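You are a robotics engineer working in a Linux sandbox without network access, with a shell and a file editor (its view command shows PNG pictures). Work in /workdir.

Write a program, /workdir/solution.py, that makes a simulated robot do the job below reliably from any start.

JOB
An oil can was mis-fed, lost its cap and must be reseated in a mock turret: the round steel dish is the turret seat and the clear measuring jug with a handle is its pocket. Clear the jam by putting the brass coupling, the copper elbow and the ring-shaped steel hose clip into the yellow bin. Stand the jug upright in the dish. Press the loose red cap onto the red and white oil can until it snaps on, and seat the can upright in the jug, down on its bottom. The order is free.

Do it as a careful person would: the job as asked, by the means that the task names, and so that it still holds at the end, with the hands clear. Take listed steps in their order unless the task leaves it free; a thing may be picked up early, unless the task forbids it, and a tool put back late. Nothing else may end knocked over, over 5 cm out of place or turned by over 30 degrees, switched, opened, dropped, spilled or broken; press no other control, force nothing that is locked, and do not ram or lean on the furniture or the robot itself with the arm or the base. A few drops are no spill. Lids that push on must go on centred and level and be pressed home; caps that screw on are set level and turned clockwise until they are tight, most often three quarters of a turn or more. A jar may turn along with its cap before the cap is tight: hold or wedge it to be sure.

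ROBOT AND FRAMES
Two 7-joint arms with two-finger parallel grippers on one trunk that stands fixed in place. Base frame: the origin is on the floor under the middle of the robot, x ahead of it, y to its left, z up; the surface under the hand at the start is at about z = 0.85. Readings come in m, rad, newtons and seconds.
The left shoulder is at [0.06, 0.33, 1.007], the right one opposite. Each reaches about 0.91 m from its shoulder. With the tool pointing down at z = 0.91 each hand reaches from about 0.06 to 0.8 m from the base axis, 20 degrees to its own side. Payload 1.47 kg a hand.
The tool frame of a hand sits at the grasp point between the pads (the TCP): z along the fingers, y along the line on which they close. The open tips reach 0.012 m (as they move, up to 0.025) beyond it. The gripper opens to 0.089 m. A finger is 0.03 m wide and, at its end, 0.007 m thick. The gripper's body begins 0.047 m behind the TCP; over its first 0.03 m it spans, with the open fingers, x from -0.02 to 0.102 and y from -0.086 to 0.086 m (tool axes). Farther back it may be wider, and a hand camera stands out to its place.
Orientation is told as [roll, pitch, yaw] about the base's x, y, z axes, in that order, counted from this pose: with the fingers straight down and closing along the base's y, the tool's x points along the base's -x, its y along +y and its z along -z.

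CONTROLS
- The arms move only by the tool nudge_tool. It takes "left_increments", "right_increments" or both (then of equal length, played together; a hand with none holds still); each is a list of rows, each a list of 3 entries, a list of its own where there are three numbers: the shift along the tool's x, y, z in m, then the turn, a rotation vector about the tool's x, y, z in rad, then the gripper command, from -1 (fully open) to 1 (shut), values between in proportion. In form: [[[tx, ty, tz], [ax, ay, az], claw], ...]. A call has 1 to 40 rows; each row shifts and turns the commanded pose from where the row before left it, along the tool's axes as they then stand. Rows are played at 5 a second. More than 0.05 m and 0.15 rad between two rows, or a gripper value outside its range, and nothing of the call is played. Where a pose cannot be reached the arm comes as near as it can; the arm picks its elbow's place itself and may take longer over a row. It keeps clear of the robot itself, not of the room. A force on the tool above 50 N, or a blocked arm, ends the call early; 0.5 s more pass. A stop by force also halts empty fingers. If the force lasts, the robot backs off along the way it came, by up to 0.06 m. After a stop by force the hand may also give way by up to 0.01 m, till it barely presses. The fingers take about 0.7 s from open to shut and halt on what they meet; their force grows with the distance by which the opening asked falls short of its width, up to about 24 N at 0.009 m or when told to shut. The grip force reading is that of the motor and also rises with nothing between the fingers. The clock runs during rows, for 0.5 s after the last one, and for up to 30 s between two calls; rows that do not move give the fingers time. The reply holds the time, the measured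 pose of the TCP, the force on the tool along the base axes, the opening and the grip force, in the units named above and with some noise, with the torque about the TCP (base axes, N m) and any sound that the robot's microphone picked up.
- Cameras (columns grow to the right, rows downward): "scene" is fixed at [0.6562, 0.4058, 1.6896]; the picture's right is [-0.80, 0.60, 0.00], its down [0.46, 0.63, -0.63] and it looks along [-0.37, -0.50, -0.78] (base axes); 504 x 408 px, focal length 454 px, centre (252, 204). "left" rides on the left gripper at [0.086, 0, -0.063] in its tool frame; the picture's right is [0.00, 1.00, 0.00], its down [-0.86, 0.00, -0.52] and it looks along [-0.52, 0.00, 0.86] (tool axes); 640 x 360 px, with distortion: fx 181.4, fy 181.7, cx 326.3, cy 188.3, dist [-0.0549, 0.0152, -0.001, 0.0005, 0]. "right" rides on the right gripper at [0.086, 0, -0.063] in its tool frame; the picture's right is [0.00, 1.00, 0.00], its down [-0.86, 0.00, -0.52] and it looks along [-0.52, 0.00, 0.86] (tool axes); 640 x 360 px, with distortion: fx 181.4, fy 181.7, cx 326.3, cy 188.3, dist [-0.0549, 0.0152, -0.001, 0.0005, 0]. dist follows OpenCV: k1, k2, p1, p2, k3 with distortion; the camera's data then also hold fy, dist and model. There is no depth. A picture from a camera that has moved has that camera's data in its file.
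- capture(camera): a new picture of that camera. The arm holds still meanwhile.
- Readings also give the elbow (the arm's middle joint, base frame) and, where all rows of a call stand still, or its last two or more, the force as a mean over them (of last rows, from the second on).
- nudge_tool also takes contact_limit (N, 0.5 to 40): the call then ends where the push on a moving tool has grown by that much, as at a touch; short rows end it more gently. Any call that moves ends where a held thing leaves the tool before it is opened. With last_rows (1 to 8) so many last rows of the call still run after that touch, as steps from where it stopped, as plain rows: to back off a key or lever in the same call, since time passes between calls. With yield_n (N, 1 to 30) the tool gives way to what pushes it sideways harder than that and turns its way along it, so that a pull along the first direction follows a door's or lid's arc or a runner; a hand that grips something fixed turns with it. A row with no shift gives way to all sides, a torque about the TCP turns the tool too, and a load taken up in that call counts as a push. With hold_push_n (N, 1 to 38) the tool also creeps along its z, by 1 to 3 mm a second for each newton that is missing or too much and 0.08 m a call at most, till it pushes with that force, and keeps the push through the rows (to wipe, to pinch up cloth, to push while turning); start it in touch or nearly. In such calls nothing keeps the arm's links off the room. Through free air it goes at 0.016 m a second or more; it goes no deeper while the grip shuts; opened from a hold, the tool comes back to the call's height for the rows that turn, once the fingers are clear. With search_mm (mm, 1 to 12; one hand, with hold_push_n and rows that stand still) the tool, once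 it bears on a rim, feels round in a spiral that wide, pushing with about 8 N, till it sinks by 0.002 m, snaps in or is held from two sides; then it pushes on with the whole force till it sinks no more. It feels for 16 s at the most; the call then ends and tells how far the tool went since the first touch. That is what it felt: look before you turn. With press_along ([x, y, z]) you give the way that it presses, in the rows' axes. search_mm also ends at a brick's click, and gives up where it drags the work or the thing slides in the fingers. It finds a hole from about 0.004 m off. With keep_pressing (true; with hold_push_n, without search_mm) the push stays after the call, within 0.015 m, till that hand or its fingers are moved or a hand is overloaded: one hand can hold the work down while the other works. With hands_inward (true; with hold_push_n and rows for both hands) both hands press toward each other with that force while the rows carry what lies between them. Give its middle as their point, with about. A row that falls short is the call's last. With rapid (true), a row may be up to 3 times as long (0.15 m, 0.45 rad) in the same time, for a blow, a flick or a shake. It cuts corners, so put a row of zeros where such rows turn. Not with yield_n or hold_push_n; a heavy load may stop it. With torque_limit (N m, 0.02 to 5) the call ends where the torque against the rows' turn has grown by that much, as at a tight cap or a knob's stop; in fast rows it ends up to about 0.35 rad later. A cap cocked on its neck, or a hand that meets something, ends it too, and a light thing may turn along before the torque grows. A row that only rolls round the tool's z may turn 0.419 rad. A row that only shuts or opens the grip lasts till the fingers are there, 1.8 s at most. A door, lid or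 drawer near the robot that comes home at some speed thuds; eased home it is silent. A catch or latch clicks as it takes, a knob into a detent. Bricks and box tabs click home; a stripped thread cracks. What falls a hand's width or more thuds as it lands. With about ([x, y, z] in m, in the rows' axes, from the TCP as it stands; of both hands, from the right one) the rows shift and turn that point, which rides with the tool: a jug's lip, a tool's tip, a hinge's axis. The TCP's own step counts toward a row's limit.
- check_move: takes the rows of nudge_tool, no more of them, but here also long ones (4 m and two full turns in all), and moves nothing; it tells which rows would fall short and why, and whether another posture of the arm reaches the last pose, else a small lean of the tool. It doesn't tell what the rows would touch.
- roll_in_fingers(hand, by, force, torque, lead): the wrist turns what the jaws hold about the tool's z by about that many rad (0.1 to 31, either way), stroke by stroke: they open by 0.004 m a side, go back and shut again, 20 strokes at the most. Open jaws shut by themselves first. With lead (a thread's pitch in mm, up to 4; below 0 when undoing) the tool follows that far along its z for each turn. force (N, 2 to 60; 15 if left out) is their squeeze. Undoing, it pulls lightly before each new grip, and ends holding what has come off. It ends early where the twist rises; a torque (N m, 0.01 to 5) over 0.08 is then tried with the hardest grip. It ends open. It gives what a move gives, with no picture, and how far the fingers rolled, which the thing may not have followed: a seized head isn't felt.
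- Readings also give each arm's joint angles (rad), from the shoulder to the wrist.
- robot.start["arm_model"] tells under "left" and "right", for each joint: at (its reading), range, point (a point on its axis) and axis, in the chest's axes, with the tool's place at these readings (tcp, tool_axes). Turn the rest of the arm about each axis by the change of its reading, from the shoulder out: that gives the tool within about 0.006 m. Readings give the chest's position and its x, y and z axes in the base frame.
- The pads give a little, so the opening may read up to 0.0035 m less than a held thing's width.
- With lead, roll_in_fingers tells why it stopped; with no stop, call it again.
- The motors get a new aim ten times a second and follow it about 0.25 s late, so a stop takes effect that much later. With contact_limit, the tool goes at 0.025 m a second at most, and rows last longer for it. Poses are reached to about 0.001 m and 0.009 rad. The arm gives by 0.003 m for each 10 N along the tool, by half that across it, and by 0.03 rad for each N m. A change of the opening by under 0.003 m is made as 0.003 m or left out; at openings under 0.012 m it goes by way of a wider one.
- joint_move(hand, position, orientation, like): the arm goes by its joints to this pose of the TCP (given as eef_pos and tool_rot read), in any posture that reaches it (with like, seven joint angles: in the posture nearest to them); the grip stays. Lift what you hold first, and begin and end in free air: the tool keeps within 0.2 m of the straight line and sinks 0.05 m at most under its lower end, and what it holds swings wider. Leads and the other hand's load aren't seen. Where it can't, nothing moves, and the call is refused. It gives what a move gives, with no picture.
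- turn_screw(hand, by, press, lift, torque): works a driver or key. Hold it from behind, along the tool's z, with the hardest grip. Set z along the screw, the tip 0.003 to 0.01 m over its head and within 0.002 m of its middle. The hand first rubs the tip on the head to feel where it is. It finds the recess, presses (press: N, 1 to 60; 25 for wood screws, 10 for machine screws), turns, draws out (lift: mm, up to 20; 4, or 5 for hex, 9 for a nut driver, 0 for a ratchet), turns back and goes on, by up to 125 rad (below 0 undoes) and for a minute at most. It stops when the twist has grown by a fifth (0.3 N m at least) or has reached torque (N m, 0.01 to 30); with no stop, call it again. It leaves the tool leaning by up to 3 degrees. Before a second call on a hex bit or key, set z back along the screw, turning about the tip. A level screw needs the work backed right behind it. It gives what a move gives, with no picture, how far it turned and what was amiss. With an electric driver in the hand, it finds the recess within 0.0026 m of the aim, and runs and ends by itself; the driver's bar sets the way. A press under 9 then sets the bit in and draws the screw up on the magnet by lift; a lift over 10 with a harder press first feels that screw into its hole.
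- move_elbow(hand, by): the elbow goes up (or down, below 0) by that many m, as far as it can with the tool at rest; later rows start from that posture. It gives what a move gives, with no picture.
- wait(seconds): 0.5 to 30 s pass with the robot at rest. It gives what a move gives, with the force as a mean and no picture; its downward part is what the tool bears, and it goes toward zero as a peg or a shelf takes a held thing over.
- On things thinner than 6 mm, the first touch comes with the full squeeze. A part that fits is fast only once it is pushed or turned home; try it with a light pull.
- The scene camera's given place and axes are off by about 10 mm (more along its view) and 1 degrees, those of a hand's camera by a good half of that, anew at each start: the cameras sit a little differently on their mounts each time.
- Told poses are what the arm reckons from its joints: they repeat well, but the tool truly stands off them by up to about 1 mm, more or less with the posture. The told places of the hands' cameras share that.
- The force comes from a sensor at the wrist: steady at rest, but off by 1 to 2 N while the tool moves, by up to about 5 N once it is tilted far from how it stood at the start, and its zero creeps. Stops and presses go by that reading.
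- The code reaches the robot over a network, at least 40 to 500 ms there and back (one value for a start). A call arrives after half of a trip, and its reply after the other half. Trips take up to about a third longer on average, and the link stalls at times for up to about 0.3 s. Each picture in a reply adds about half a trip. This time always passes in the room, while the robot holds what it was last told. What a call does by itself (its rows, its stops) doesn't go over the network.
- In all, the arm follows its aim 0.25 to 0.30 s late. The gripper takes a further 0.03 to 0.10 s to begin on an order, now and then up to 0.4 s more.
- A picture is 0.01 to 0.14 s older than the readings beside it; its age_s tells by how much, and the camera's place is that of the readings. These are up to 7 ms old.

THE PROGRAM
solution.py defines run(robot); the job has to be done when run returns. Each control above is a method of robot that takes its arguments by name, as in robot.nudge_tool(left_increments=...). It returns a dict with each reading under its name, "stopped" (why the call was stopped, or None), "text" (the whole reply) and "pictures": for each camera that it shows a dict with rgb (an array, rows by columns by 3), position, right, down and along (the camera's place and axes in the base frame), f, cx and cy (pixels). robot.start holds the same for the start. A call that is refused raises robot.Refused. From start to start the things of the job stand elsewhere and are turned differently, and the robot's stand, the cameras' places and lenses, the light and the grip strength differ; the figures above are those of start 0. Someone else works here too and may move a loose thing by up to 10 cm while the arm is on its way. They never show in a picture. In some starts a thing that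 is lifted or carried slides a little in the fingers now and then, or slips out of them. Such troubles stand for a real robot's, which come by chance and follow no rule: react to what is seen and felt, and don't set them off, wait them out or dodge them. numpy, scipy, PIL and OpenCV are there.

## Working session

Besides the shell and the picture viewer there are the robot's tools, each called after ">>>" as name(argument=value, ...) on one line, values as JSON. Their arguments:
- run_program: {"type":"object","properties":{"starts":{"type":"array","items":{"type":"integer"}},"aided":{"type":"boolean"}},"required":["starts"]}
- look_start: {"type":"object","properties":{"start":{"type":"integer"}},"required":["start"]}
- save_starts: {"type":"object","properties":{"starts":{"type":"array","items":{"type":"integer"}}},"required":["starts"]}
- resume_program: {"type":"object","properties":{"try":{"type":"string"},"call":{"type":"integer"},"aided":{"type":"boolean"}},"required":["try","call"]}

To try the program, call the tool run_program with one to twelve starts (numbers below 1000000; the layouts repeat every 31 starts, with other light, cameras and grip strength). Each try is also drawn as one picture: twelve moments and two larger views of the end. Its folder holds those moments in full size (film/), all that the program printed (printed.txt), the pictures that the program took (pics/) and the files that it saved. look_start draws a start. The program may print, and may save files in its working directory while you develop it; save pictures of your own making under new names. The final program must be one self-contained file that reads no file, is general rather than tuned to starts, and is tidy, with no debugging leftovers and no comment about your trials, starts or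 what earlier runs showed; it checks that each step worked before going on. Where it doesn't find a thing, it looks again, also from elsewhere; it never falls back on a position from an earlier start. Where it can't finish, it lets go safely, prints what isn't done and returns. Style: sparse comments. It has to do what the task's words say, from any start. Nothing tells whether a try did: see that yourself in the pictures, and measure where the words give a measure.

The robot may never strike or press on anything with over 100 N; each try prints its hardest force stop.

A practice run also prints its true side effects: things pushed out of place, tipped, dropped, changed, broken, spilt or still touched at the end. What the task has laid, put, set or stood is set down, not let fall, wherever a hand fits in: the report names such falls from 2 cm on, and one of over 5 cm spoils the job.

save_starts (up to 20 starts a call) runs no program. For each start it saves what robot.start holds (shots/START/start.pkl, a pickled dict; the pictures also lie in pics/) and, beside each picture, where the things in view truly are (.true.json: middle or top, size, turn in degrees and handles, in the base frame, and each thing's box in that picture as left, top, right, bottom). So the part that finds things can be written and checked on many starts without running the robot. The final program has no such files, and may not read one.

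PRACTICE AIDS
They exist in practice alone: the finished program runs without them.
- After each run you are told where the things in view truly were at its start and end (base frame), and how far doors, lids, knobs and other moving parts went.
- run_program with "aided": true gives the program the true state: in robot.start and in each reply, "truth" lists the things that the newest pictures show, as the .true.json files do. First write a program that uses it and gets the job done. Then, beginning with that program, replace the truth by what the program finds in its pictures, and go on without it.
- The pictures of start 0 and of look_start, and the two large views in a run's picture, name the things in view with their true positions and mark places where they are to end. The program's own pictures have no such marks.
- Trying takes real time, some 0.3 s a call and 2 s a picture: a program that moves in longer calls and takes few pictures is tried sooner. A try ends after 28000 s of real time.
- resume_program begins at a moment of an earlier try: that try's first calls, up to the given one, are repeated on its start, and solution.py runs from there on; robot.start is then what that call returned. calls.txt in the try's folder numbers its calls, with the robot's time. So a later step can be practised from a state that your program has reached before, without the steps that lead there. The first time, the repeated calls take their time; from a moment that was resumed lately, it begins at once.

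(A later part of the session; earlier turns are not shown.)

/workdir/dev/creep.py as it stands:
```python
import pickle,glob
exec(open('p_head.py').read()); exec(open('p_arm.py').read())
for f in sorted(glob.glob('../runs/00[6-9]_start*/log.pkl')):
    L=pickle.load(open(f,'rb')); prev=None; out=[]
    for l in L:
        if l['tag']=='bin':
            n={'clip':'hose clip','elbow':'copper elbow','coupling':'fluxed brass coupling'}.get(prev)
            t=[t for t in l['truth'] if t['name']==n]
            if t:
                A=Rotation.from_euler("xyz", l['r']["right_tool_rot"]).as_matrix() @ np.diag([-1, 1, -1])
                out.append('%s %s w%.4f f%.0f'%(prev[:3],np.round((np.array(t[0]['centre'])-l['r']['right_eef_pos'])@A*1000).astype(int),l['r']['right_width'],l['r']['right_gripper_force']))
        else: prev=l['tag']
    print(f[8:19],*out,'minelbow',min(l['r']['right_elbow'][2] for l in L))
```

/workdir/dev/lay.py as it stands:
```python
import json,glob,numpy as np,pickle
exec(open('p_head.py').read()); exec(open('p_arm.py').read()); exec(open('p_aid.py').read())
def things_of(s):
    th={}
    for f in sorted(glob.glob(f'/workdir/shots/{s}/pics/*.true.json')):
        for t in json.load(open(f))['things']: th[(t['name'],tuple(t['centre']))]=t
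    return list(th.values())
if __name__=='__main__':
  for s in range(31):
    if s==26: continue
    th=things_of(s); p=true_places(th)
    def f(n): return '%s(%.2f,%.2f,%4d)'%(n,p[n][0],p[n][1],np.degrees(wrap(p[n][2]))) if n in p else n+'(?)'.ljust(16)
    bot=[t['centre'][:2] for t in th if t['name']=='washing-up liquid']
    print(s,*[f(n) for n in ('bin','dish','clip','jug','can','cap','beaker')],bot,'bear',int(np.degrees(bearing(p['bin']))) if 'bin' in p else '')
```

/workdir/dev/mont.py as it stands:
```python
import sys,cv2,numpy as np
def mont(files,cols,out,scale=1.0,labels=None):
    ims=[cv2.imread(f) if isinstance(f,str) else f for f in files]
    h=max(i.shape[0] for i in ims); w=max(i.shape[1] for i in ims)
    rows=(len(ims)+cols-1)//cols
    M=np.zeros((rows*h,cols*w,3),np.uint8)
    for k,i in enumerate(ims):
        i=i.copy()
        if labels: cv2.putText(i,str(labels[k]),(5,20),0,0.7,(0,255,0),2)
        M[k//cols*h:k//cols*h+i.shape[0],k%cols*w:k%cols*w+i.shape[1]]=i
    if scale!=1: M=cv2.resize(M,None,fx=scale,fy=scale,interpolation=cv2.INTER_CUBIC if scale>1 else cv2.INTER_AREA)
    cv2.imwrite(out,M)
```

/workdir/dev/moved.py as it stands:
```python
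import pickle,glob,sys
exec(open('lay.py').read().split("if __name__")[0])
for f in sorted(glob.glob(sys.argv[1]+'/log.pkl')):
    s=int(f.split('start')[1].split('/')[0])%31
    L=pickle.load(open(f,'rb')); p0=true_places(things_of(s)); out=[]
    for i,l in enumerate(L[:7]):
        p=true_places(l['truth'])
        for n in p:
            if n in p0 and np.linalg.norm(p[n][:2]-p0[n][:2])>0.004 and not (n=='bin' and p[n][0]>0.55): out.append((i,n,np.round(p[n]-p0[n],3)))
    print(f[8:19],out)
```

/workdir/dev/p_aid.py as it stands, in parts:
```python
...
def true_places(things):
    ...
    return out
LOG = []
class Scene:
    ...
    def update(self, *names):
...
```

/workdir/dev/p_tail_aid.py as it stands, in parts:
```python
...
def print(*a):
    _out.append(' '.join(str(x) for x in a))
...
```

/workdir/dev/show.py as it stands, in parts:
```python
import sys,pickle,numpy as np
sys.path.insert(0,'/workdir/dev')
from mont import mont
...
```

>>> run_program(starts=[39,20,38,40,42,44,46,47,48,49], aided=true)

```text
start 39: the program ran to its end; ended at 173 s after 89 calls; force stops 0; side effects: none; picture: runs/008_start39/film.png
truly, at the start (base frame, m): fluxed brass coupling middle [0.403, -0.327, 0.878], turned -1.0 degrees; parts bin middle [0.35, -0.59, 0.912], turned 165.0 degrees; copper elbow middle [0.403, -0.269, 0.876], turned -1.0 degrees; hose clip middle [0.583, -0.397, 0.856], turned -75.0 degrees; measuring jug middle [0.474, 0.102, 0.922], turned 99.0 degrees; steel parts dish middle [0.403, -0.297, 0.871], turned -1.0 degrees; penetrating oil can middle [0.587, -0.049, 0.931], turned 168.0 degrees; washing-up liquid middle [0.67, -0.01, 0.962], turned -90.0 degrees; lid middle [0.36, -0.05, 0.873], turned 0.0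 degrees; funnel middle [0.69, 0.19, 0.912], turned 30.0 degrees
truly, at the end (base frame, m): fluxed brass coupling middle [0.397, -0.561, 0.879], turned -19.0 degrees; parts bin middle [0.35, -0.59, 0.912], turned 164.0 degrees; copper elbow middle [0.331, -0.551, 0.866], turned -80.0 degrees; hose clip middle [0.39, -0.55, 0.86], turned 45.0 degrees; measuring jug middle [0.405, -0.281, 0.936], turned 93.0 degrees; steel parts dish middle [0.403, -0.297, 0.871], turned -1.0 degrees; penetrating oil can middle [0.405, -0.299, 0.949], turned 167.0 degrees; lid middle [0.405, -0.299, 1.021], turned 61.0 degrees; kitchen scale tare button middle [0.384, 0.375, 0.869], slid to -0.0 (shut 0.0, open 0.002); copper pipe offcut middle [0.321, -0.602, 0.862], turned 78.0 degrees; copper pipe offcut middle [0.372, -0.615, 0.862], turned 72.0 degrees; copper pipe offcut middle [0.348, -0.623, 0.862], turned 74.0 degrees; lab beaker middle [0.748, -0.228, 0.897], turned 0.0 degrees; kitchen scale middle [0.47, 0.43, 0.859], turned -90.0 degrees; washing-up liquid middle [0.67, -0.01, 0.962], turned -90.0 degrees
truly, parts that move: kitchen scale tare button slides from 0 (shut) to 2 (open) mm: -0 at the start, -0 to -0 on the way, -0 at the end

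start 20: the program ran to its end; ended at 188 s after 89 calls; force stops 0; side effects: none; picture: runs/008_start20/film.png
truly, at the start (base frame, m): fluxed brass coupling middle [0.352, -0.177, 0.878], turned -91.0 degrees; parts bin middle [0.322, -0.397, 0.912], turned 7.0 degrees; copper elbow middle [0.41, -0.179, 0.876], turned -91.0 degrees; hose clip middle [0.45, -0.353, 0.856], turned 166.0 degrees; measuring jug middle [0.478, 0.152, 0.922], turned -103.0 degrees; steel parts dish middle [0.382, -0.178, 0.871], turned -91.0 degrees; penetrating oil can middle [0.595, -0.119, 0.931], turned -34.0 degrees; lid middle [0.36, -0.05, 0.873], turned 0.0 degrees
truly, at the end (base frame, m): fluxed brass coupling middle [0.29, -0.451, 0.878], turned 22.0 degrees; parts bin middle [0.322, -0.397, 0.912], turned 7.0 degrees; copper elbow middle [0.369, -0.431, 0.866], turned 7.0 degrees; hose clip middle [0.294, -0.449, 0.86], turned 127.0 degrees; measuring jug middle [0.371, -0.186, 0.936], turned -131.0 degrees; steel parts dish middle [0.382, -0.178, 0.871], turned -91.0 degrees; penetrating oil can middle [0.38, -0.175, 0.949], turned -34.0 degrees; lid middle [0.38, -0.175, 1.021], turned 0.0 degrees; copper pipe offcut middle [0.344, -0.376, 0.862], turned -80.0 degrees; copper pipe offcut middle [0.311, -0.368, 0.862], turned -83.0 degrees; copper pipe offcut middle [0.293, -0.382, 0.862], turned -86.0 degrees; washing-up liquid middle [0.67, -0.01, 0.962], turned -90.0 degrees; kitchen scale tare button middle [0.384, 0.375, 0.869], slid to -0.0 (shut 0.0, open 0.002); lab beaker middle [0.748, -0.112, 0.897], turned 0.0 degrees; kitchen scale middle [0.47, 0.43, 0.859], turned -90.0 degrees
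truly, parts that move: kitchen scale tare button slides from 0 (shut) to 2 (open) mm: -0 at the start, -0 to -0 on the way, -0 at the end

start 38: the program ran to its end; ended at 226 s after 108 calls; force stops 0; side effects: none; picture: runs/008_start38/film.png
truly, at the start (base frame, m): fluxed brass coupling middle [0.417, -0.232, 0.878], turned 110.0 degrees; parts bin middle [0.47, -0.447, 0.912], turned 90.0 degrees; copper elbow middle [0.363, -0.252, 0.876], turned 110.0 degrees; hose clip middle [0.6, -0.282, 0.856], turned 49.0 degrees; measuring jug middle [0.405, 0.211, 0.922], turned 176.0 degrees; steel parts dish middle [0.389, -0.242, 0.871], turned 110.0 degrees; penetrating oil can middle [0.585, -0.079, 0.931], turned -68.0 degrees; lid middle [0.41, -0.1, 0.873], turned 0.0 degrees; kitchen scale tare button middle [0.434, 0.325, 0.869], slid to -0.0 (shut 0.0, open 0.002)
truly, at the end (base frame, m): fluxed brass coupling middle [0.52, -0.41, 0.878], turned -106.0 degrees; parts bin middle [0.47, -0.447, 0.912], turned 90.0 degrees; copper elbow middle [0.519, -0.481, 0.866], turned 18.0 degrees; hose clip middle [0.521, -0.403, 0.86], turned -178.0 degrees; measuring jug middle [0.373, -0.242, 0.936], turned 179.0 degrees; steel parts dish middle [0.389, -0.242, 0.871], turned 110.0 degrees; penetrating oil can middle [0.388, -0.24, 0.949], turned -68.0 degrees; lid middle [0.388, -0.24, 1.021], turned 0.0 degrees; copper pipe offcut middle [0.446, -0.474, 0.862], turned -4.0 degrees; washing-up liquid middle [0.72, -0.06, 0.962], turned -90.0 degrees
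truly, parts that move: kitchen scale tare button slides from 0 (shut) to 2 (open) mm: -0 at the start, -0 to -0 on the way, -0 at the end

start 40: the program ran to its end; ended at 187 s after 90 calls; force stops 0; side effects: none; picture: runs/008_start40/film.png
truly, at the start (base frame, m): fluxed brass coupling middle [0.354, -0.215, 0.878], turned 158.0 degrees; parts bin middle [0.42, -0.43, 0.912], turned 90.0 degrees; copper elbow middle [0.333, -0.269, 0.876], turned 158.0 degrees; hose clip middle [0.493, -0.209, 0.856], turned -17.0 degrees; measuring jug middle [0.351, 0.124, 0.922], turned -96.0 degrees; steel parts dish middle [0.343, -0.243, 0.871], turned 158.0 degrees; penetrating oil can middle [0.469, 0.012, 0.931], turned -89.0 degrees; lid middle [0.36, -0.1, 0.873], turned 0.0 degrees; copper pipe offcut middle [0.402, -0.405, 0.862], turned 3.0 degrees; copper pipe offcut middle [0.39, -0.437, 0.862], turned 0.0 degrees; copper pipe offcut middle [0.402, -0.457, 0.862], turned -3.0 degrees
truly, at the end (base frame, m): fluxed brass coupling middle [0.461, -0.469, 0.878], turned -89.0 degrees; parts bin middle [0.42, -0.43, 0.912], turned 90.0 degrees; copper elbow middle [0.468, -0.399, 0.866], turned 166.0 degrees; hose clip middle [0.472, -0.47, 0.86], turned -3.0 degrees; measuring jug middle [0.344, -0.255, 0.936], turned -97.0 degrees; steel parts dish middle [0.343, -0.243, 0.871], turned 158.0 degrees; penetrating oil can middle [0.346, -0.241, 0.949], turned -89.0 degrees; lid middle [0.346, -0.241, 1.021], turned -1.0 degrees; copper pipe offcut middle [0.401, -0.457, 0.862], turned -3.0 degrees; washing-up liquid middle [0.67, -0.06, 0.962], turned -90.0 degrees; kitchen scale tare button middle [0.384, 0.325, 0.869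], slid to -0.0 (shut 0.0, open 0.002); kitchen scale middle [0.47, 0.38, 0.859], turned -90.0 degrees
truly, parts that move: kitchen scale tare button slides from 0 (shut) to 2 (open) mm: -0 at the start, -0 to -0 on the way, -0 at the end

start 42: the program ran to its end; ended at 247 s after 134 calls; force stops 0; side effects: none; picture: runs/008_start42/film.png
truly, at the start (base frame, m): fluxed brass coupling middle [0.317, -0.277, 0.878], turned -14.0 degrees; parts bin middle [0.371, -0.44, 0.912], turned 90.0 degrees; copper elbow middle [0.331, -0.221, 0.876], turned -14.0 degrees; hose clip middle [0.537, -0.294, 0.856], turned -63.0 degrees; measuring jug middle [0.417, 0.094, 0.922], turned 11.0 degrees; steel parts dish middle [0.324, -0.248, 0.871], turned -14.0 degrees; penetrating oil can middle [0.462, -0.048, 0.931], turned 100.0 degrees; washing-up liquid middle [0.67, -0.01, 0.962], turned -90.0 degrees; funnel middle [0.69, 0.19, 0.912], turned 30.0 degrees; lid middle [0.36, -0.05, 0.873], turned 0.0 degrees; lab beaker middle [0.699, -0.15, 0.897], turned 0.0 degrees; stirring rod middle [0.69, 0.32, 0.853], turned 0.0 degrees
truly, at the end (base frame, m): fluxed brass coupling middle [0.398, -0.486, 0.873], turned -180.0 degrees; parts bin middle [0.371, -0.44, 0.912], turned 90.0 degrees; copper elbow middle [0.416, -0.414, 0.866], turned 167.0 degrees; hose clip middle [0.421, -0.474, 0.861], turned 179.0 degrees; measuring jug middle [0.34, -0.245, 0.936], turned 12.0 degrees; steel parts dish middle [0.324, -0.248, 0.871], turned -14.0 degrees; penetrating oil can middle [0.325, -0.247, 0.949], turned 84.0 degrees; lid middle [0.325, -0.247, 1.021], turned -36.0 degrees; copper pipe offcut middle [0.341, -0.446, 0.862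], turned 4.0 degrees; copper pipe offcut middle [0.352, -0.463, 0.862], turned 5.0 degrees; kitchen scale tare button middle [0.384, 0.375, 0.869], slid to -0.0 (shut 0.0, open 0.002); kitchen scale middle [0.47, 0.43, 0.859], turned -90.0 degrees
truly, parts that move: kitchen scale tare button slides from 0 (shut) to 2 (open) mm: -0 at the start, -0 to -0 on the way, -0 at the end

start 44: the program ran to its end; ended at 162 s after 89 calls; force stops 0; side effects: none; picture: runs/008_start44/film.png
truly, at the start (base frame, m): fluxed brass coupling middle [0.334, -0.224, 0.878], turned 16.0 degrees; parts bin middle [0.367, -0.44, 0.912], turned 90.0 degrees; copper elbow middle [0.318, -0.168, 0.876], turned 16.0 degrees; hose clip middle [0.479, -0.264, 0.856], turned 91.0 degrees; measuring jug middle [0.373, 0.124, 0.922], turned -49.0 degrees; steel parts dish middle [0.326, -0.195, 0.871], turned 16.0 degrees; penetrating oil can middle [0.513, -0.177, 0.931], turned 85.0 degrees; lid middle [0.36, -0.05, 0.873], turned 0.0 degrees; copper pipe offcut middle [0.349, -0.415, 0.862], turned 3.0 degrees; copper pipe offcut middle [0.337, -0.447, 0.862], turned 0.0 degrees; copper pipe offcut middle [0.349, -0.467, 0.862], turned -3.0 degrees; washing-up liquid middle [0.67, -0.01, 0.962], turned -90.0 degrees
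truly, at the end (base frame, m): fluxed brass coupling middle [0.448, -0.469, 0.867], turned -76.0 degrees; parts bin middle [0.367, -0.44, 0.912], turned 90.0 degrees; copper elbow middle [0.415, -0.409, 0.866], turned 166.0 degrees; hose clip middle [0.405, -0.478, 0.86], turned -4.0 degrees; measuring jug middle [0.336, -0.207, 0.936], turned -50.0 degrees; steel parts dish middle [0.326, -0.195, 0.871], turned 16.0 degrees; penetrating oil can middle [0.326, -0.195, 0.949], turned 84.0 degrees; lid middle [0.326, -0.195, 1.021], turned -1.0 degrees; copper pipe offcut middle [0.349, -0.415, 0.862], turned 3.0 degrees; copper pipe offcut middle [0.337, -0.447, 0.862], turned 0.0 degrees; copper pipe offcut middle [0.347, -0.467, 0.862], turned -3.0 degrees; kitchen scale tare button middle [0.384, 0.375, 0.869], slid to -0.0 (shut 0.0, open 0.002); washing-up liquid middle [0.67, -0.01, 0.962], turned -90.0 degrees; lab beaker middle [0.695, -0.15, 0.897], turned 0.0 degrees
truly, parts that move: kitchen scale tare button slides from 0 (shut) to 2 (open) mm: -0 at the start, -0 to -0 on the way, -0 at the end

start 46: the program ran to its end; ended at 191 s after 89 calls; force stops 0; side effects: none; picture: runs/008_start46/film.png
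truly, at the start (base frame, m): fluxed brass coupling middle [0.361, -0.3, 0.878], turned -17.0 degrees; parts bin middle [0.377, -0.556, 0.912], turned -170.0 degrees; copper elbow middle [0.378, -0.244, 0.876], turned -17.0 degrees; hose clip middle [0.566, -0.289, 0.856], turned -150.0 degrees; measuring jug middle [0.458, 0.155, 0.922], turned -57.0 degrees; steel parts dish middle [0.37, -0.271, 0.871], turned -17.0 degrees; penetrating oil can middle [0.559, -0.036, 0.931], turned 149.0 degrees; washing-up liquid middle [0.67, -0.01, 0.962], turned -90.0 degrees; lid middle [0.36, -0.05, 0.873], turned 0.0 degrees; funnel middle [0.69, 0.19, 0.912], turned 30.0 degrees; lab beaker middle [0.748, -0.209, 0.897], turned 0.0 degrees
truly, at the end (base frame, m): fluxed brass coupling middle [0.406, -0.509, 0.878], turned 9.0 degrees; parts bin middle [0.377, -0.556, 0.912], turned -170.0 degrees; copper elbow middle [0.338, -0.513, 0.866], turned 103.0 degrees; hose clip middle [0.403, -0.502, 0.86], turned -48.0 degrees; measuring jug middle [0.379, -0.285, 0.936], turned -57.0 degrees; steel parts dish middle [0.37, -0.271, 0.871], turned -17.0 degrees; penetrating oil can middle [0.369, -0.272, 0.949], turned 148.0 degrees; lid middle [0.369, -0.272, 1.021], turned 14.0 degrees; copper pipe offcut middle [0.407, -0.572, 0.862], turned 96.0 degrees; copper pipe offcut middle [0.356, -0.579, 0.862], turned 102.0 degrees; kitchen scale tare button middle [0.384, 0.375, 0.869], slid to -0.0 (shut 0.0, open 0.002); copper pipe offcut middle [0.389, -0.584, 0.862], turned 100.0 degrees; kitchen scale middle [0.47, 0.43, 0.859], turned -90.0 degrees; washing-up liquid middle [0.67, -0.01, 0.962], turned -90.0 degrees; lab beaker middle [0.748, -0.209, 0.897], turned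 0.0 degrees
truly, parts that move: kitchen scale tare button slides from 0 (shut) to 2 (open) mm: -0 at the start, -0 to -0 on the way, -0 at the end

start 47: the program ran to its end; ended at 173 s after 88 calls; force stops 0; side effects: none; picture: runs/008_start47/film.png
truly, at the start (base frame, m): fluxed brass coupling middle [0.369, -0.321, 0.878], turned 2.0 degrees; parts bin middle [0.335, -0.49, 0.912], turned 90.0 degrees; copper elbow middle [0.367, -0.263, 0.876], turned 2.0 degrees; hose clip middle [0.505, -0.231, 0.856], turned 135.0 degrees; measuring jug middle [0.285, 0.131, 0.922], turned -79.0 degrees; steel parts dish middle [0.368, -0.291, 0.871], turned 2.0 degrees; penetrating oil can middle [0.598, -0.298, 0.931], turned -23.0 degrees; lid middle [0.31, -0.1, 0.873], turned 0.0 degrees; washing-up liquid middle [0.62, -0.06, 0.962], turned -90.0 degrees; copper pipe offcut middle [0.317, -0.465, 0.862], turned 3.0 degrees; copper pipe offcut middle [0.305, -0.497, 0.862], turned 0.0 degrees
truly, at the end (base frame, m): fluxed brass coupling middle [0.375, -0.453, 0.878], turned 89.0 degrees; parts bin middle [0.335, -0.49, 0.912], turned 90.0 degrees; copper elbow middle [0.385, -0.524, 0.866], turned -178.0 degrees; hose clip middle [0.384, -0.448, 0.86], turned -178.0 degrees; measuring jug middle [0.37, -0.306, 0.936], turned -79.0 degrees; steel parts dish middle [0.368, -0.291, 0.871], turned 2.0 degrees; penetrating oil can middle [0.367, -0.29, 0.949], turned -23.0 degrees; lid middle [0.367, -0.29, 1.021], turned 1.0 degrees; lab beaker middle [0.663, -0.2, 0.897], turned 0.0 degrees; washing-up liquid middle [0.62, -0.06, 0.962], turned -90.0 degrees; kitchen scale tare button middle [0.334, 0.325, 0.869],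 slid to -0.0 (shut 0.0, open 0.002); kitchen scale middle [0.42, 0.38, 0.859], turned -90.0 degrees
truly, parts that move: kitchen scale tare button slides from 0 (shut) to 2 (open) mm: -0 at the start, -0 to -0 on the way, -0 at the end

start 48: the program ran to its end; ended at 177 s after 89 calls; force stops 0; side effects: none; picture: runs/008_start48/film.png
truly, at the start (base frame, m): fluxed brass coupling middle [0.401, -0.307, 0.878], turned -84.0 degrees; parts bin middle [0.419, -0.49, 0.912], turned 90.0 degrees; copper elbow middle [0.459, -0.301, 0.876], turned -84.0 degrees; hose clip middle [0.582, -0.339, 0.856], turned 49.0 degrees; measuring jug middle [0.548, 0.018, 0.922], turned 79.0 degrees; steel parts dish middle [0.431, -0.304, 0.871], turned -84.0 degrees; penetrating oil can middle [0.578, -0.153, 0.931], turned 114.0 degrees; lid middle [0.41, -0.1, 0.873], turned 0.0 degrees
truly, at the end (base frame, m): fluxed brass coupling middle [0.46, -0.453, 0.878], turned -92.0 degrees; parts bin middle [0.419, -0.49, 0.912], turned 90.0 degrees; copper elbow middle [0.462, -0.533, 0.866], turned 176.0 degrees; hose clip middle [0.469, -0.446, 0.86], turned -178.0 degrees; measuring jug middle [0.431, -0.291, 0.936], turned 79.0 degrees; steel parts dish middle [0.431, -0.304, 0.871], turned -84.0 degrees; penetrating oil can middle [0.425, -0.304, 0.949], turned 114.0 degrees; lid middle [0.425, -0.304, 1.021], turned 0.0 degrees; copper pipe offcut middle [0.398, -0.517, 0.862], turned -3.0 degrees; lab beaker middle [0.747, -0.2, 0.897], turned 0.0 degrees; washing-up liquid middle [0.72, -0.06, 0.962], turned -90.0 degrees; kitchen scale tare button middle [0.434, 0.325, 0.869], slid to -0.0 (shut 0.0, open 0.002)
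truly, parts that move: kitchen scale tare button slides from 0 (shut) to 2 (open) mm: -0 at the start, -0 to -0 on the way, -0 at the end

start 49: the program ran to its end; ended at 204 s after 110 calls; force stops 0; side effects: none; picture: runs/008_start49/film.png
truly, at the start (base frame, m): fluxed brass coupling middle [0.339, -0.246, 0.878], turned -94.0 degrees; parts bin middle [0.372, -0.44, 0.912], turned 90.0 degrees; copper elbow middle [0.397, -0.25, 0.876], turned -94.0 degrees; hose clip middle [0.553, -0.155, 0.856], turned -2.0 degrees; measuring jug middle [0.341, 0.186, 0.922], turned 150.0 degrees; steel parts dish middle [0.369, -0.248, 0.871], turned -94.0 degrees; penetrating oil can middle [0.536, -0.035, 0.931], turned 121.0 degrees; lid middle [0.36, -0.05, 0.873], turned 0.0 degrees; copper pipe offcut middle [0.342, -0.447, 0.862], turned 0.0 degrees; washing-up liquid middle [0.67, -0.01, 0.962], turned -90.0 degrees; washer middle [0.511, -0.641, 0.855], turned 0.0 degrees; washer middle [0.513, -0.612, 0.855], turned 0.0 degrees
truly, at the end (base frame, m): fluxed brass coupling middle [0.42, -0.476, 0.878], turned 105.0 degrees; parts bin middle [0.372, -0.44, 0.912], turned 90.0 degrees; copper elbow middle [0.419, -0.408, 0.866], turned 2.0 degrees; hose clip middle [0.412, -0.48, 0.86], turned -1.0 degrees; measuring jug middle [0.354, -0.243, 0.936], turned 150.0 degrees; steel parts dish middle [0.369, -0.248, 0.871], turned -94.0 degrees; penetrating oil can middle [0.366, -0.248, 0.949], turned 122.0 degrees; lid middle [0.366, -0.248, 1.021], turned 1.0 degrees; copper pipe offcut middle [0.351, -0.415, 0.862], turned 2.0 degrees; copper pipe offcut middle [0.342, -0.447, 0.862], turned 0.0 degrees; copper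 pipe offcut middle [0.353, -0.467, 0.862], turned -3.0 degrees; kitchen scale tare button middle [0.384, 0.375, 0.869], slid to -0.0 (shut 0.0, open 0.002); lab beaker middle [0.7, -0.15, 0.897], turned 0.0 degrees; kitchen scale middle [0.47, 0.43, 0.859], turned -90.0 degrees; washing-up liquid middle [0.67, -0.01, 0.962], turned -90.0 degrees
truly, parts that move: kitchen scale tare button slides from 0 (shut) to 2 (open) mm: -0 at the start, -0 to -0 on the way, -0 at the end
```

```bash
cd /workdir/runs; for s in 39 20 38 40 42 44 46 47 48 49; do echo == $s; grep  "SETBACK\|MOVED\|WATCH\|^\[" 008_start$s/dbg.txt | cut -c1-330; done; cd ../dev; python3 moved.py "../runs/008_start*"; python3 creep.py | tail -10
```

```text
== 39
== 20
== 38
SETBACK coupling the fingers met something on the way down 91.4 None [ 0.417 -0.232  0.933 -1.224  0.002  0.002] 0.0416
[{'name': 'fluxed brass coupling', 'centre': [0.389, -0.242, 0.878], 'size': [0.052, 0.031, 0.027], 'yaw': 108.0, 'tilt': 0, 'foot_top_z': [0.864, 0.891]}]
== 40
== 42
SETBACK clip it slipped out of the fingers 33.7 stopped in row 9 (right hand): the held thing left the tool; the commanded pose is now the measured one [ 0.514 -0.318  1.026  0.457  0.049 -0.002] 0.0
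[{'name': 'hose clip', 'centre': [0.572, -0.331, 0.855], 'size': [0.042, 0.049, 0.012], 'yaw': -7.0, 'tilt': 175, 'foot_top_z': [0.846, 0.863]}]
SETBACK clip it slipped out of the fingers 65.9 stopped in row 5 (right hand): the held thing left the tool; the commanded pose is now the measured one [ 0.571 -0.328  1.012 -1.692  0.002  0.   ] 0.0
[{'name': 'hose clip', 'centre': [0.513, -0.327, 0.856], 'size': [0.042, 0.049, 0.012], 'yaw': 156.0, 'tilt': 0, 'foot_top_z': [0.85, 0.862]}]
== 44
== 46
== 47
== 48
== 49
SETBACK jug the fingers met something on the way down 116.1 None [ 0.325  0.129  1.032 -0.529  0.     0.075] 0.0389
[{'name': 'fluxed brass coupling', 'centre': [0.42, -0.476, 0.878], 'size': [0.052, 0.031, 0.027], 'yaw': 105.0, 'tilt': 5, 'foot_top_z': [0.862, 0.894]}, {'name': 'measuring jug', 'centre': [0.358, 0.133, 0.922], 'size': [0.173, 0.12, 0.145], 'yaw': 150.0, 'tilt': 0, 'foot_top_z': [0.85, 0.995], 'handles': [[0.289, 0.174, 0.93]
008_start20 []
008_start38 []
008_start39 []
008_start40 []
008_start42 []
008_start44 []
008_start46 []
008_start47 []
008_start48 []
008_start49 [(0, 'jug', array([ 0.001, -0.006,  0.157])), (1, 'jug', array([ 0.001, -0.006,  0.157])), (2, 'jug', array([ 0.001, -0.006,  0.157])), (3, 'jug', array([ 0.001, -0.006,  0.157])), (4, 'jug', array([ 0.001, -0.006,  0.157])), (5, 'jug', array([ 0.001, -0.006,  0.157])), (6, 'jug', array([ 0.001, -0.006,  0.157]))]
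008_start20 cli [-7  1 24] w0.0400 f21 elb [ 18 -11  24] w0.0244 f20 cou [ 0  0 17] w0.0307 f20 minelbow 1.117
008_start38 cli [ 6 -1 20] w0.0409 f27 elb [-5  0 16] w0.0479 f28 cou [ 1 -1 16] w0.0307 f28 minelbow 1.195
008_start39 cli [ 5  2 18] w0.0421 f28 elb [-12  -1  14] w0.0460 f27 cou [ 0  0 18] w0.0308 f28 minelbow 1.2319
008_start40 cli [ 4  1 19] w0.0403 f25 elb [-6 -2 15] w0.0456 f25 cou [ 1  0 17] w0.0308 f25 minelbow 1.1531
008_start42 cli [-6 -2 25] w0.0400 f28 elb [-12  -2  13] w0.0456 f27 cou [-1  0 14] w0.0520 f28 minelbow 1.0149
008_start44 cli [ 3  0 26] w0.0422 f28 elb [-6 -1 15] w0.0459 f27 cou [ 1  1 16] w0.0307 f28 minelbow 1.109
008_start46 cli [-4  2 19] w0.0399 f28 elb [ 6  1 15] w0.0458 f27 cou [ 0  0 15] w0.0308 f28 minelbow 1.213
008_start47 cli [ 4 -1 23] w0.0400 f28 elb [ 7  1 16] w0.0459 f28 cou [ 0  0 16] w0.0307 f28 minelbow 1.232
008_start48 cli [ 5 -1 19] w0.0406 f25 elb [ 5 -1 16] w0.0480 f24 cou [ 1  0 16] w0.0308 f25 minelbow 1.241
008_start49 cli [ 5  0 20] w0.0422 f29 elb [ 7  1 13] w0.0459 f28 cou [-1  1 16] w0.0307 f28 minelbow 1.2449
```

```bash
cd /workdir/dev; cat > data.py <<'EOF'
import pickle,glob,sys,time,os
sys.path.insert(0,'/workdir/dev')
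from mont import mont
exec(open('/workdir/dev/p_head.py').read()); exec(open('/workdir/dev/p_arm.py').read())
_a=open('/workdir/dev/p_aid.py').read(); exec(_a[:_a.index('LOG = []')])
FILES=sorted(glob.glob('/workdir/runs/00[678]_start*/log.pkl'))
FILES=[f for f in FILES if f.split('/')[-2] not in ('006_start1','007_start20')]
def load(f):
    return [l for l in pickle.load(open(f,'rb')) if l['cam']=='right']
def nm(f): return f.split('/')[-2]
def truth_of(L):
    p={}
    for l in L: p.update(true_places(l['truth']))
    return p
EOF
cat > noise.py <<'EOF'
from data import *
ims=[];lab=[]
for f in FILES:
    L=load(f); p=L[1]['pic']; g=cv2.cvtColor(p['rgb'],cv2.COLOR_RGB2GRAY).astype(np.float32)
    n=np.median(abs(g-cv2.blur(g,(3,3))))
    print(nm(f),'noise %.2f'%n,'mean',p['rgb'].reshape(-1,3).mean(0).round(),'sat %.2f'%(g>245).mean(),'max',g.max(),p['f'],p['fy'],p['cx'],p['cy'],p['dist'])
    ims.append(np.ascontiguousarray(p['rgb'][...,::-1])); lab.append(nm(f))
mont(ims[:20],4,'m1.png',0.78,lab)
EOF
python3 noise.py
```

```text
006_start0 noise 0.56 mean [107.  99.  92.] sat 0.05 max 255.0 181.4 181.7 326.3 188.3 [-0.0549  0.0152 -0.001   0.0005  0.    ]
006_start14 noise 1.33 mean [110.  98.  84.] sat 0.00 max 249.0 181.4 181.7 326.3 188.3 [-0.0549  0.0152 -0.001   0.0005  0.    ]
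006_start2 noise 0.56 mean [106.  98.  90.] sat 0.06 max 255.0 181.4 181.7 326.3 188.3 [-0.0549  0.0152 -0.001   0.0005  0.    ]
007_start1 noise 1.33 mean [129. 117.  98.] sat 0.05 max 255.0 181.4 181.7 326.3 188.3 [-0.0549  0.0152 -0.001   0.0005  0.    ]
007_start10 noise 0.56 mean [117. 104.  93.] sat 0.07 max 255.0 181.4 181.7 326.3 188.3 [-0.0549  0.0152 -0.001   0.0005  0.    ]
007_start12 noise 1.11 mean [120. 108.  93.] sat 0.05 max 255.0 181.4 181.7 326.3 188.3 [-0.0549  0.0152 -0.001   0.0005  0.    ]
007_start3 noise 0.78 mean [114. 104.  93.] sat 0.06 max 255.0 181.4 181.7 326.3 188.3 [-0.0549  0.0152 -0.001   0.0005  0.    ]
007_start4 noise 1.22 mean [114.  98.  82.] sat 0.04 max 255.0 181.4 181.7 326.3 188.3 [-0.0549  0.0152 -0.001   0.0005  0.    ]
007_start6 noise 0.56 mean [112. 106.  94.] sat 0.06 max 253.0 181.4 181.7 326.3 188.3 [-0.0549  0.0152 -0.001   0.0005  0.    ]
007_start8 noise 0.56 mean [95. 85. 73.] sat 0.00 max 246.0 181.4 181.7 326.3 188.3 [-0.0549  0.0152 -0.001   0.0005  0.    ]
008_start20 noise 1.00 mean [111. 100.  87.] sat 0.03 max 255.0 181.4 181.7 326.3 188.3 [-0.0549  0.0152 -0.001   0.0005  0.    ]
008_start38 noise 0.78 mean [103.  95.  81.] sat 0.00 max 223.0 181.4 181.7 326.3 188.3 [-0.0549  0.0152 -0.001   0.0005  0.    ]
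008_start39 noise 1.22 mean [94. 82. 72.] sat 0.00 max 235.0 181.4 181.7 326.3 188.3 [-0.0549  0.0152 -0.001   0.0005  0.    ]
008_start40 noise 0.78 mean [115. 105.  88.] sat 0.04 max 254.0 181.4 181.7 326.3 188.3 [-0.0549  0.0152 -0.001   0.0005  0.    ]
008_start42 noise 0.67 mean [114.  99.  83.] sat 0.00 max 249.0 181.4 181.7 326.3 188.3 [-0.0549  0.0152 -0.001   0.0005  0.    ]
008_start44 noise 1.22 mean [114.  95.  76.] sat 0.02 max 253.0 181.4 181.7 326.3 188.3 [-0.0549  0.0152 -0.001   0.0005  0.    ]
008_start46 noise 1.11 mean [108.  96.  84.] sat 0.00 max 247.0 181.4 181.7 326.3 188.3 [-0.0549  0.0152 -0.001   0.0005  0.    ]
008_start47 noise 0.56 mean [85. 77. 69.] sat 0.00 max 211.0 181.4 181.7 326.3 188.3 [-0.0549  0.0152 -0.001   0.0005  0.    ]
008_start48 noise 0.78 mean [139. 122. 106.] sat 0.05 max 255.0 181.4 181.7 326.3 188.3 [-0.0549  0.0152 -0.001   0.0005  0.    ]
008_start49 noise 1.00 mean [93. 79. 65.] sat 0.00 max 220.0 181.4 181.7 326.3 188.3 [-0.0549  0.0152 -0.001   0.0005  0.    ]
```

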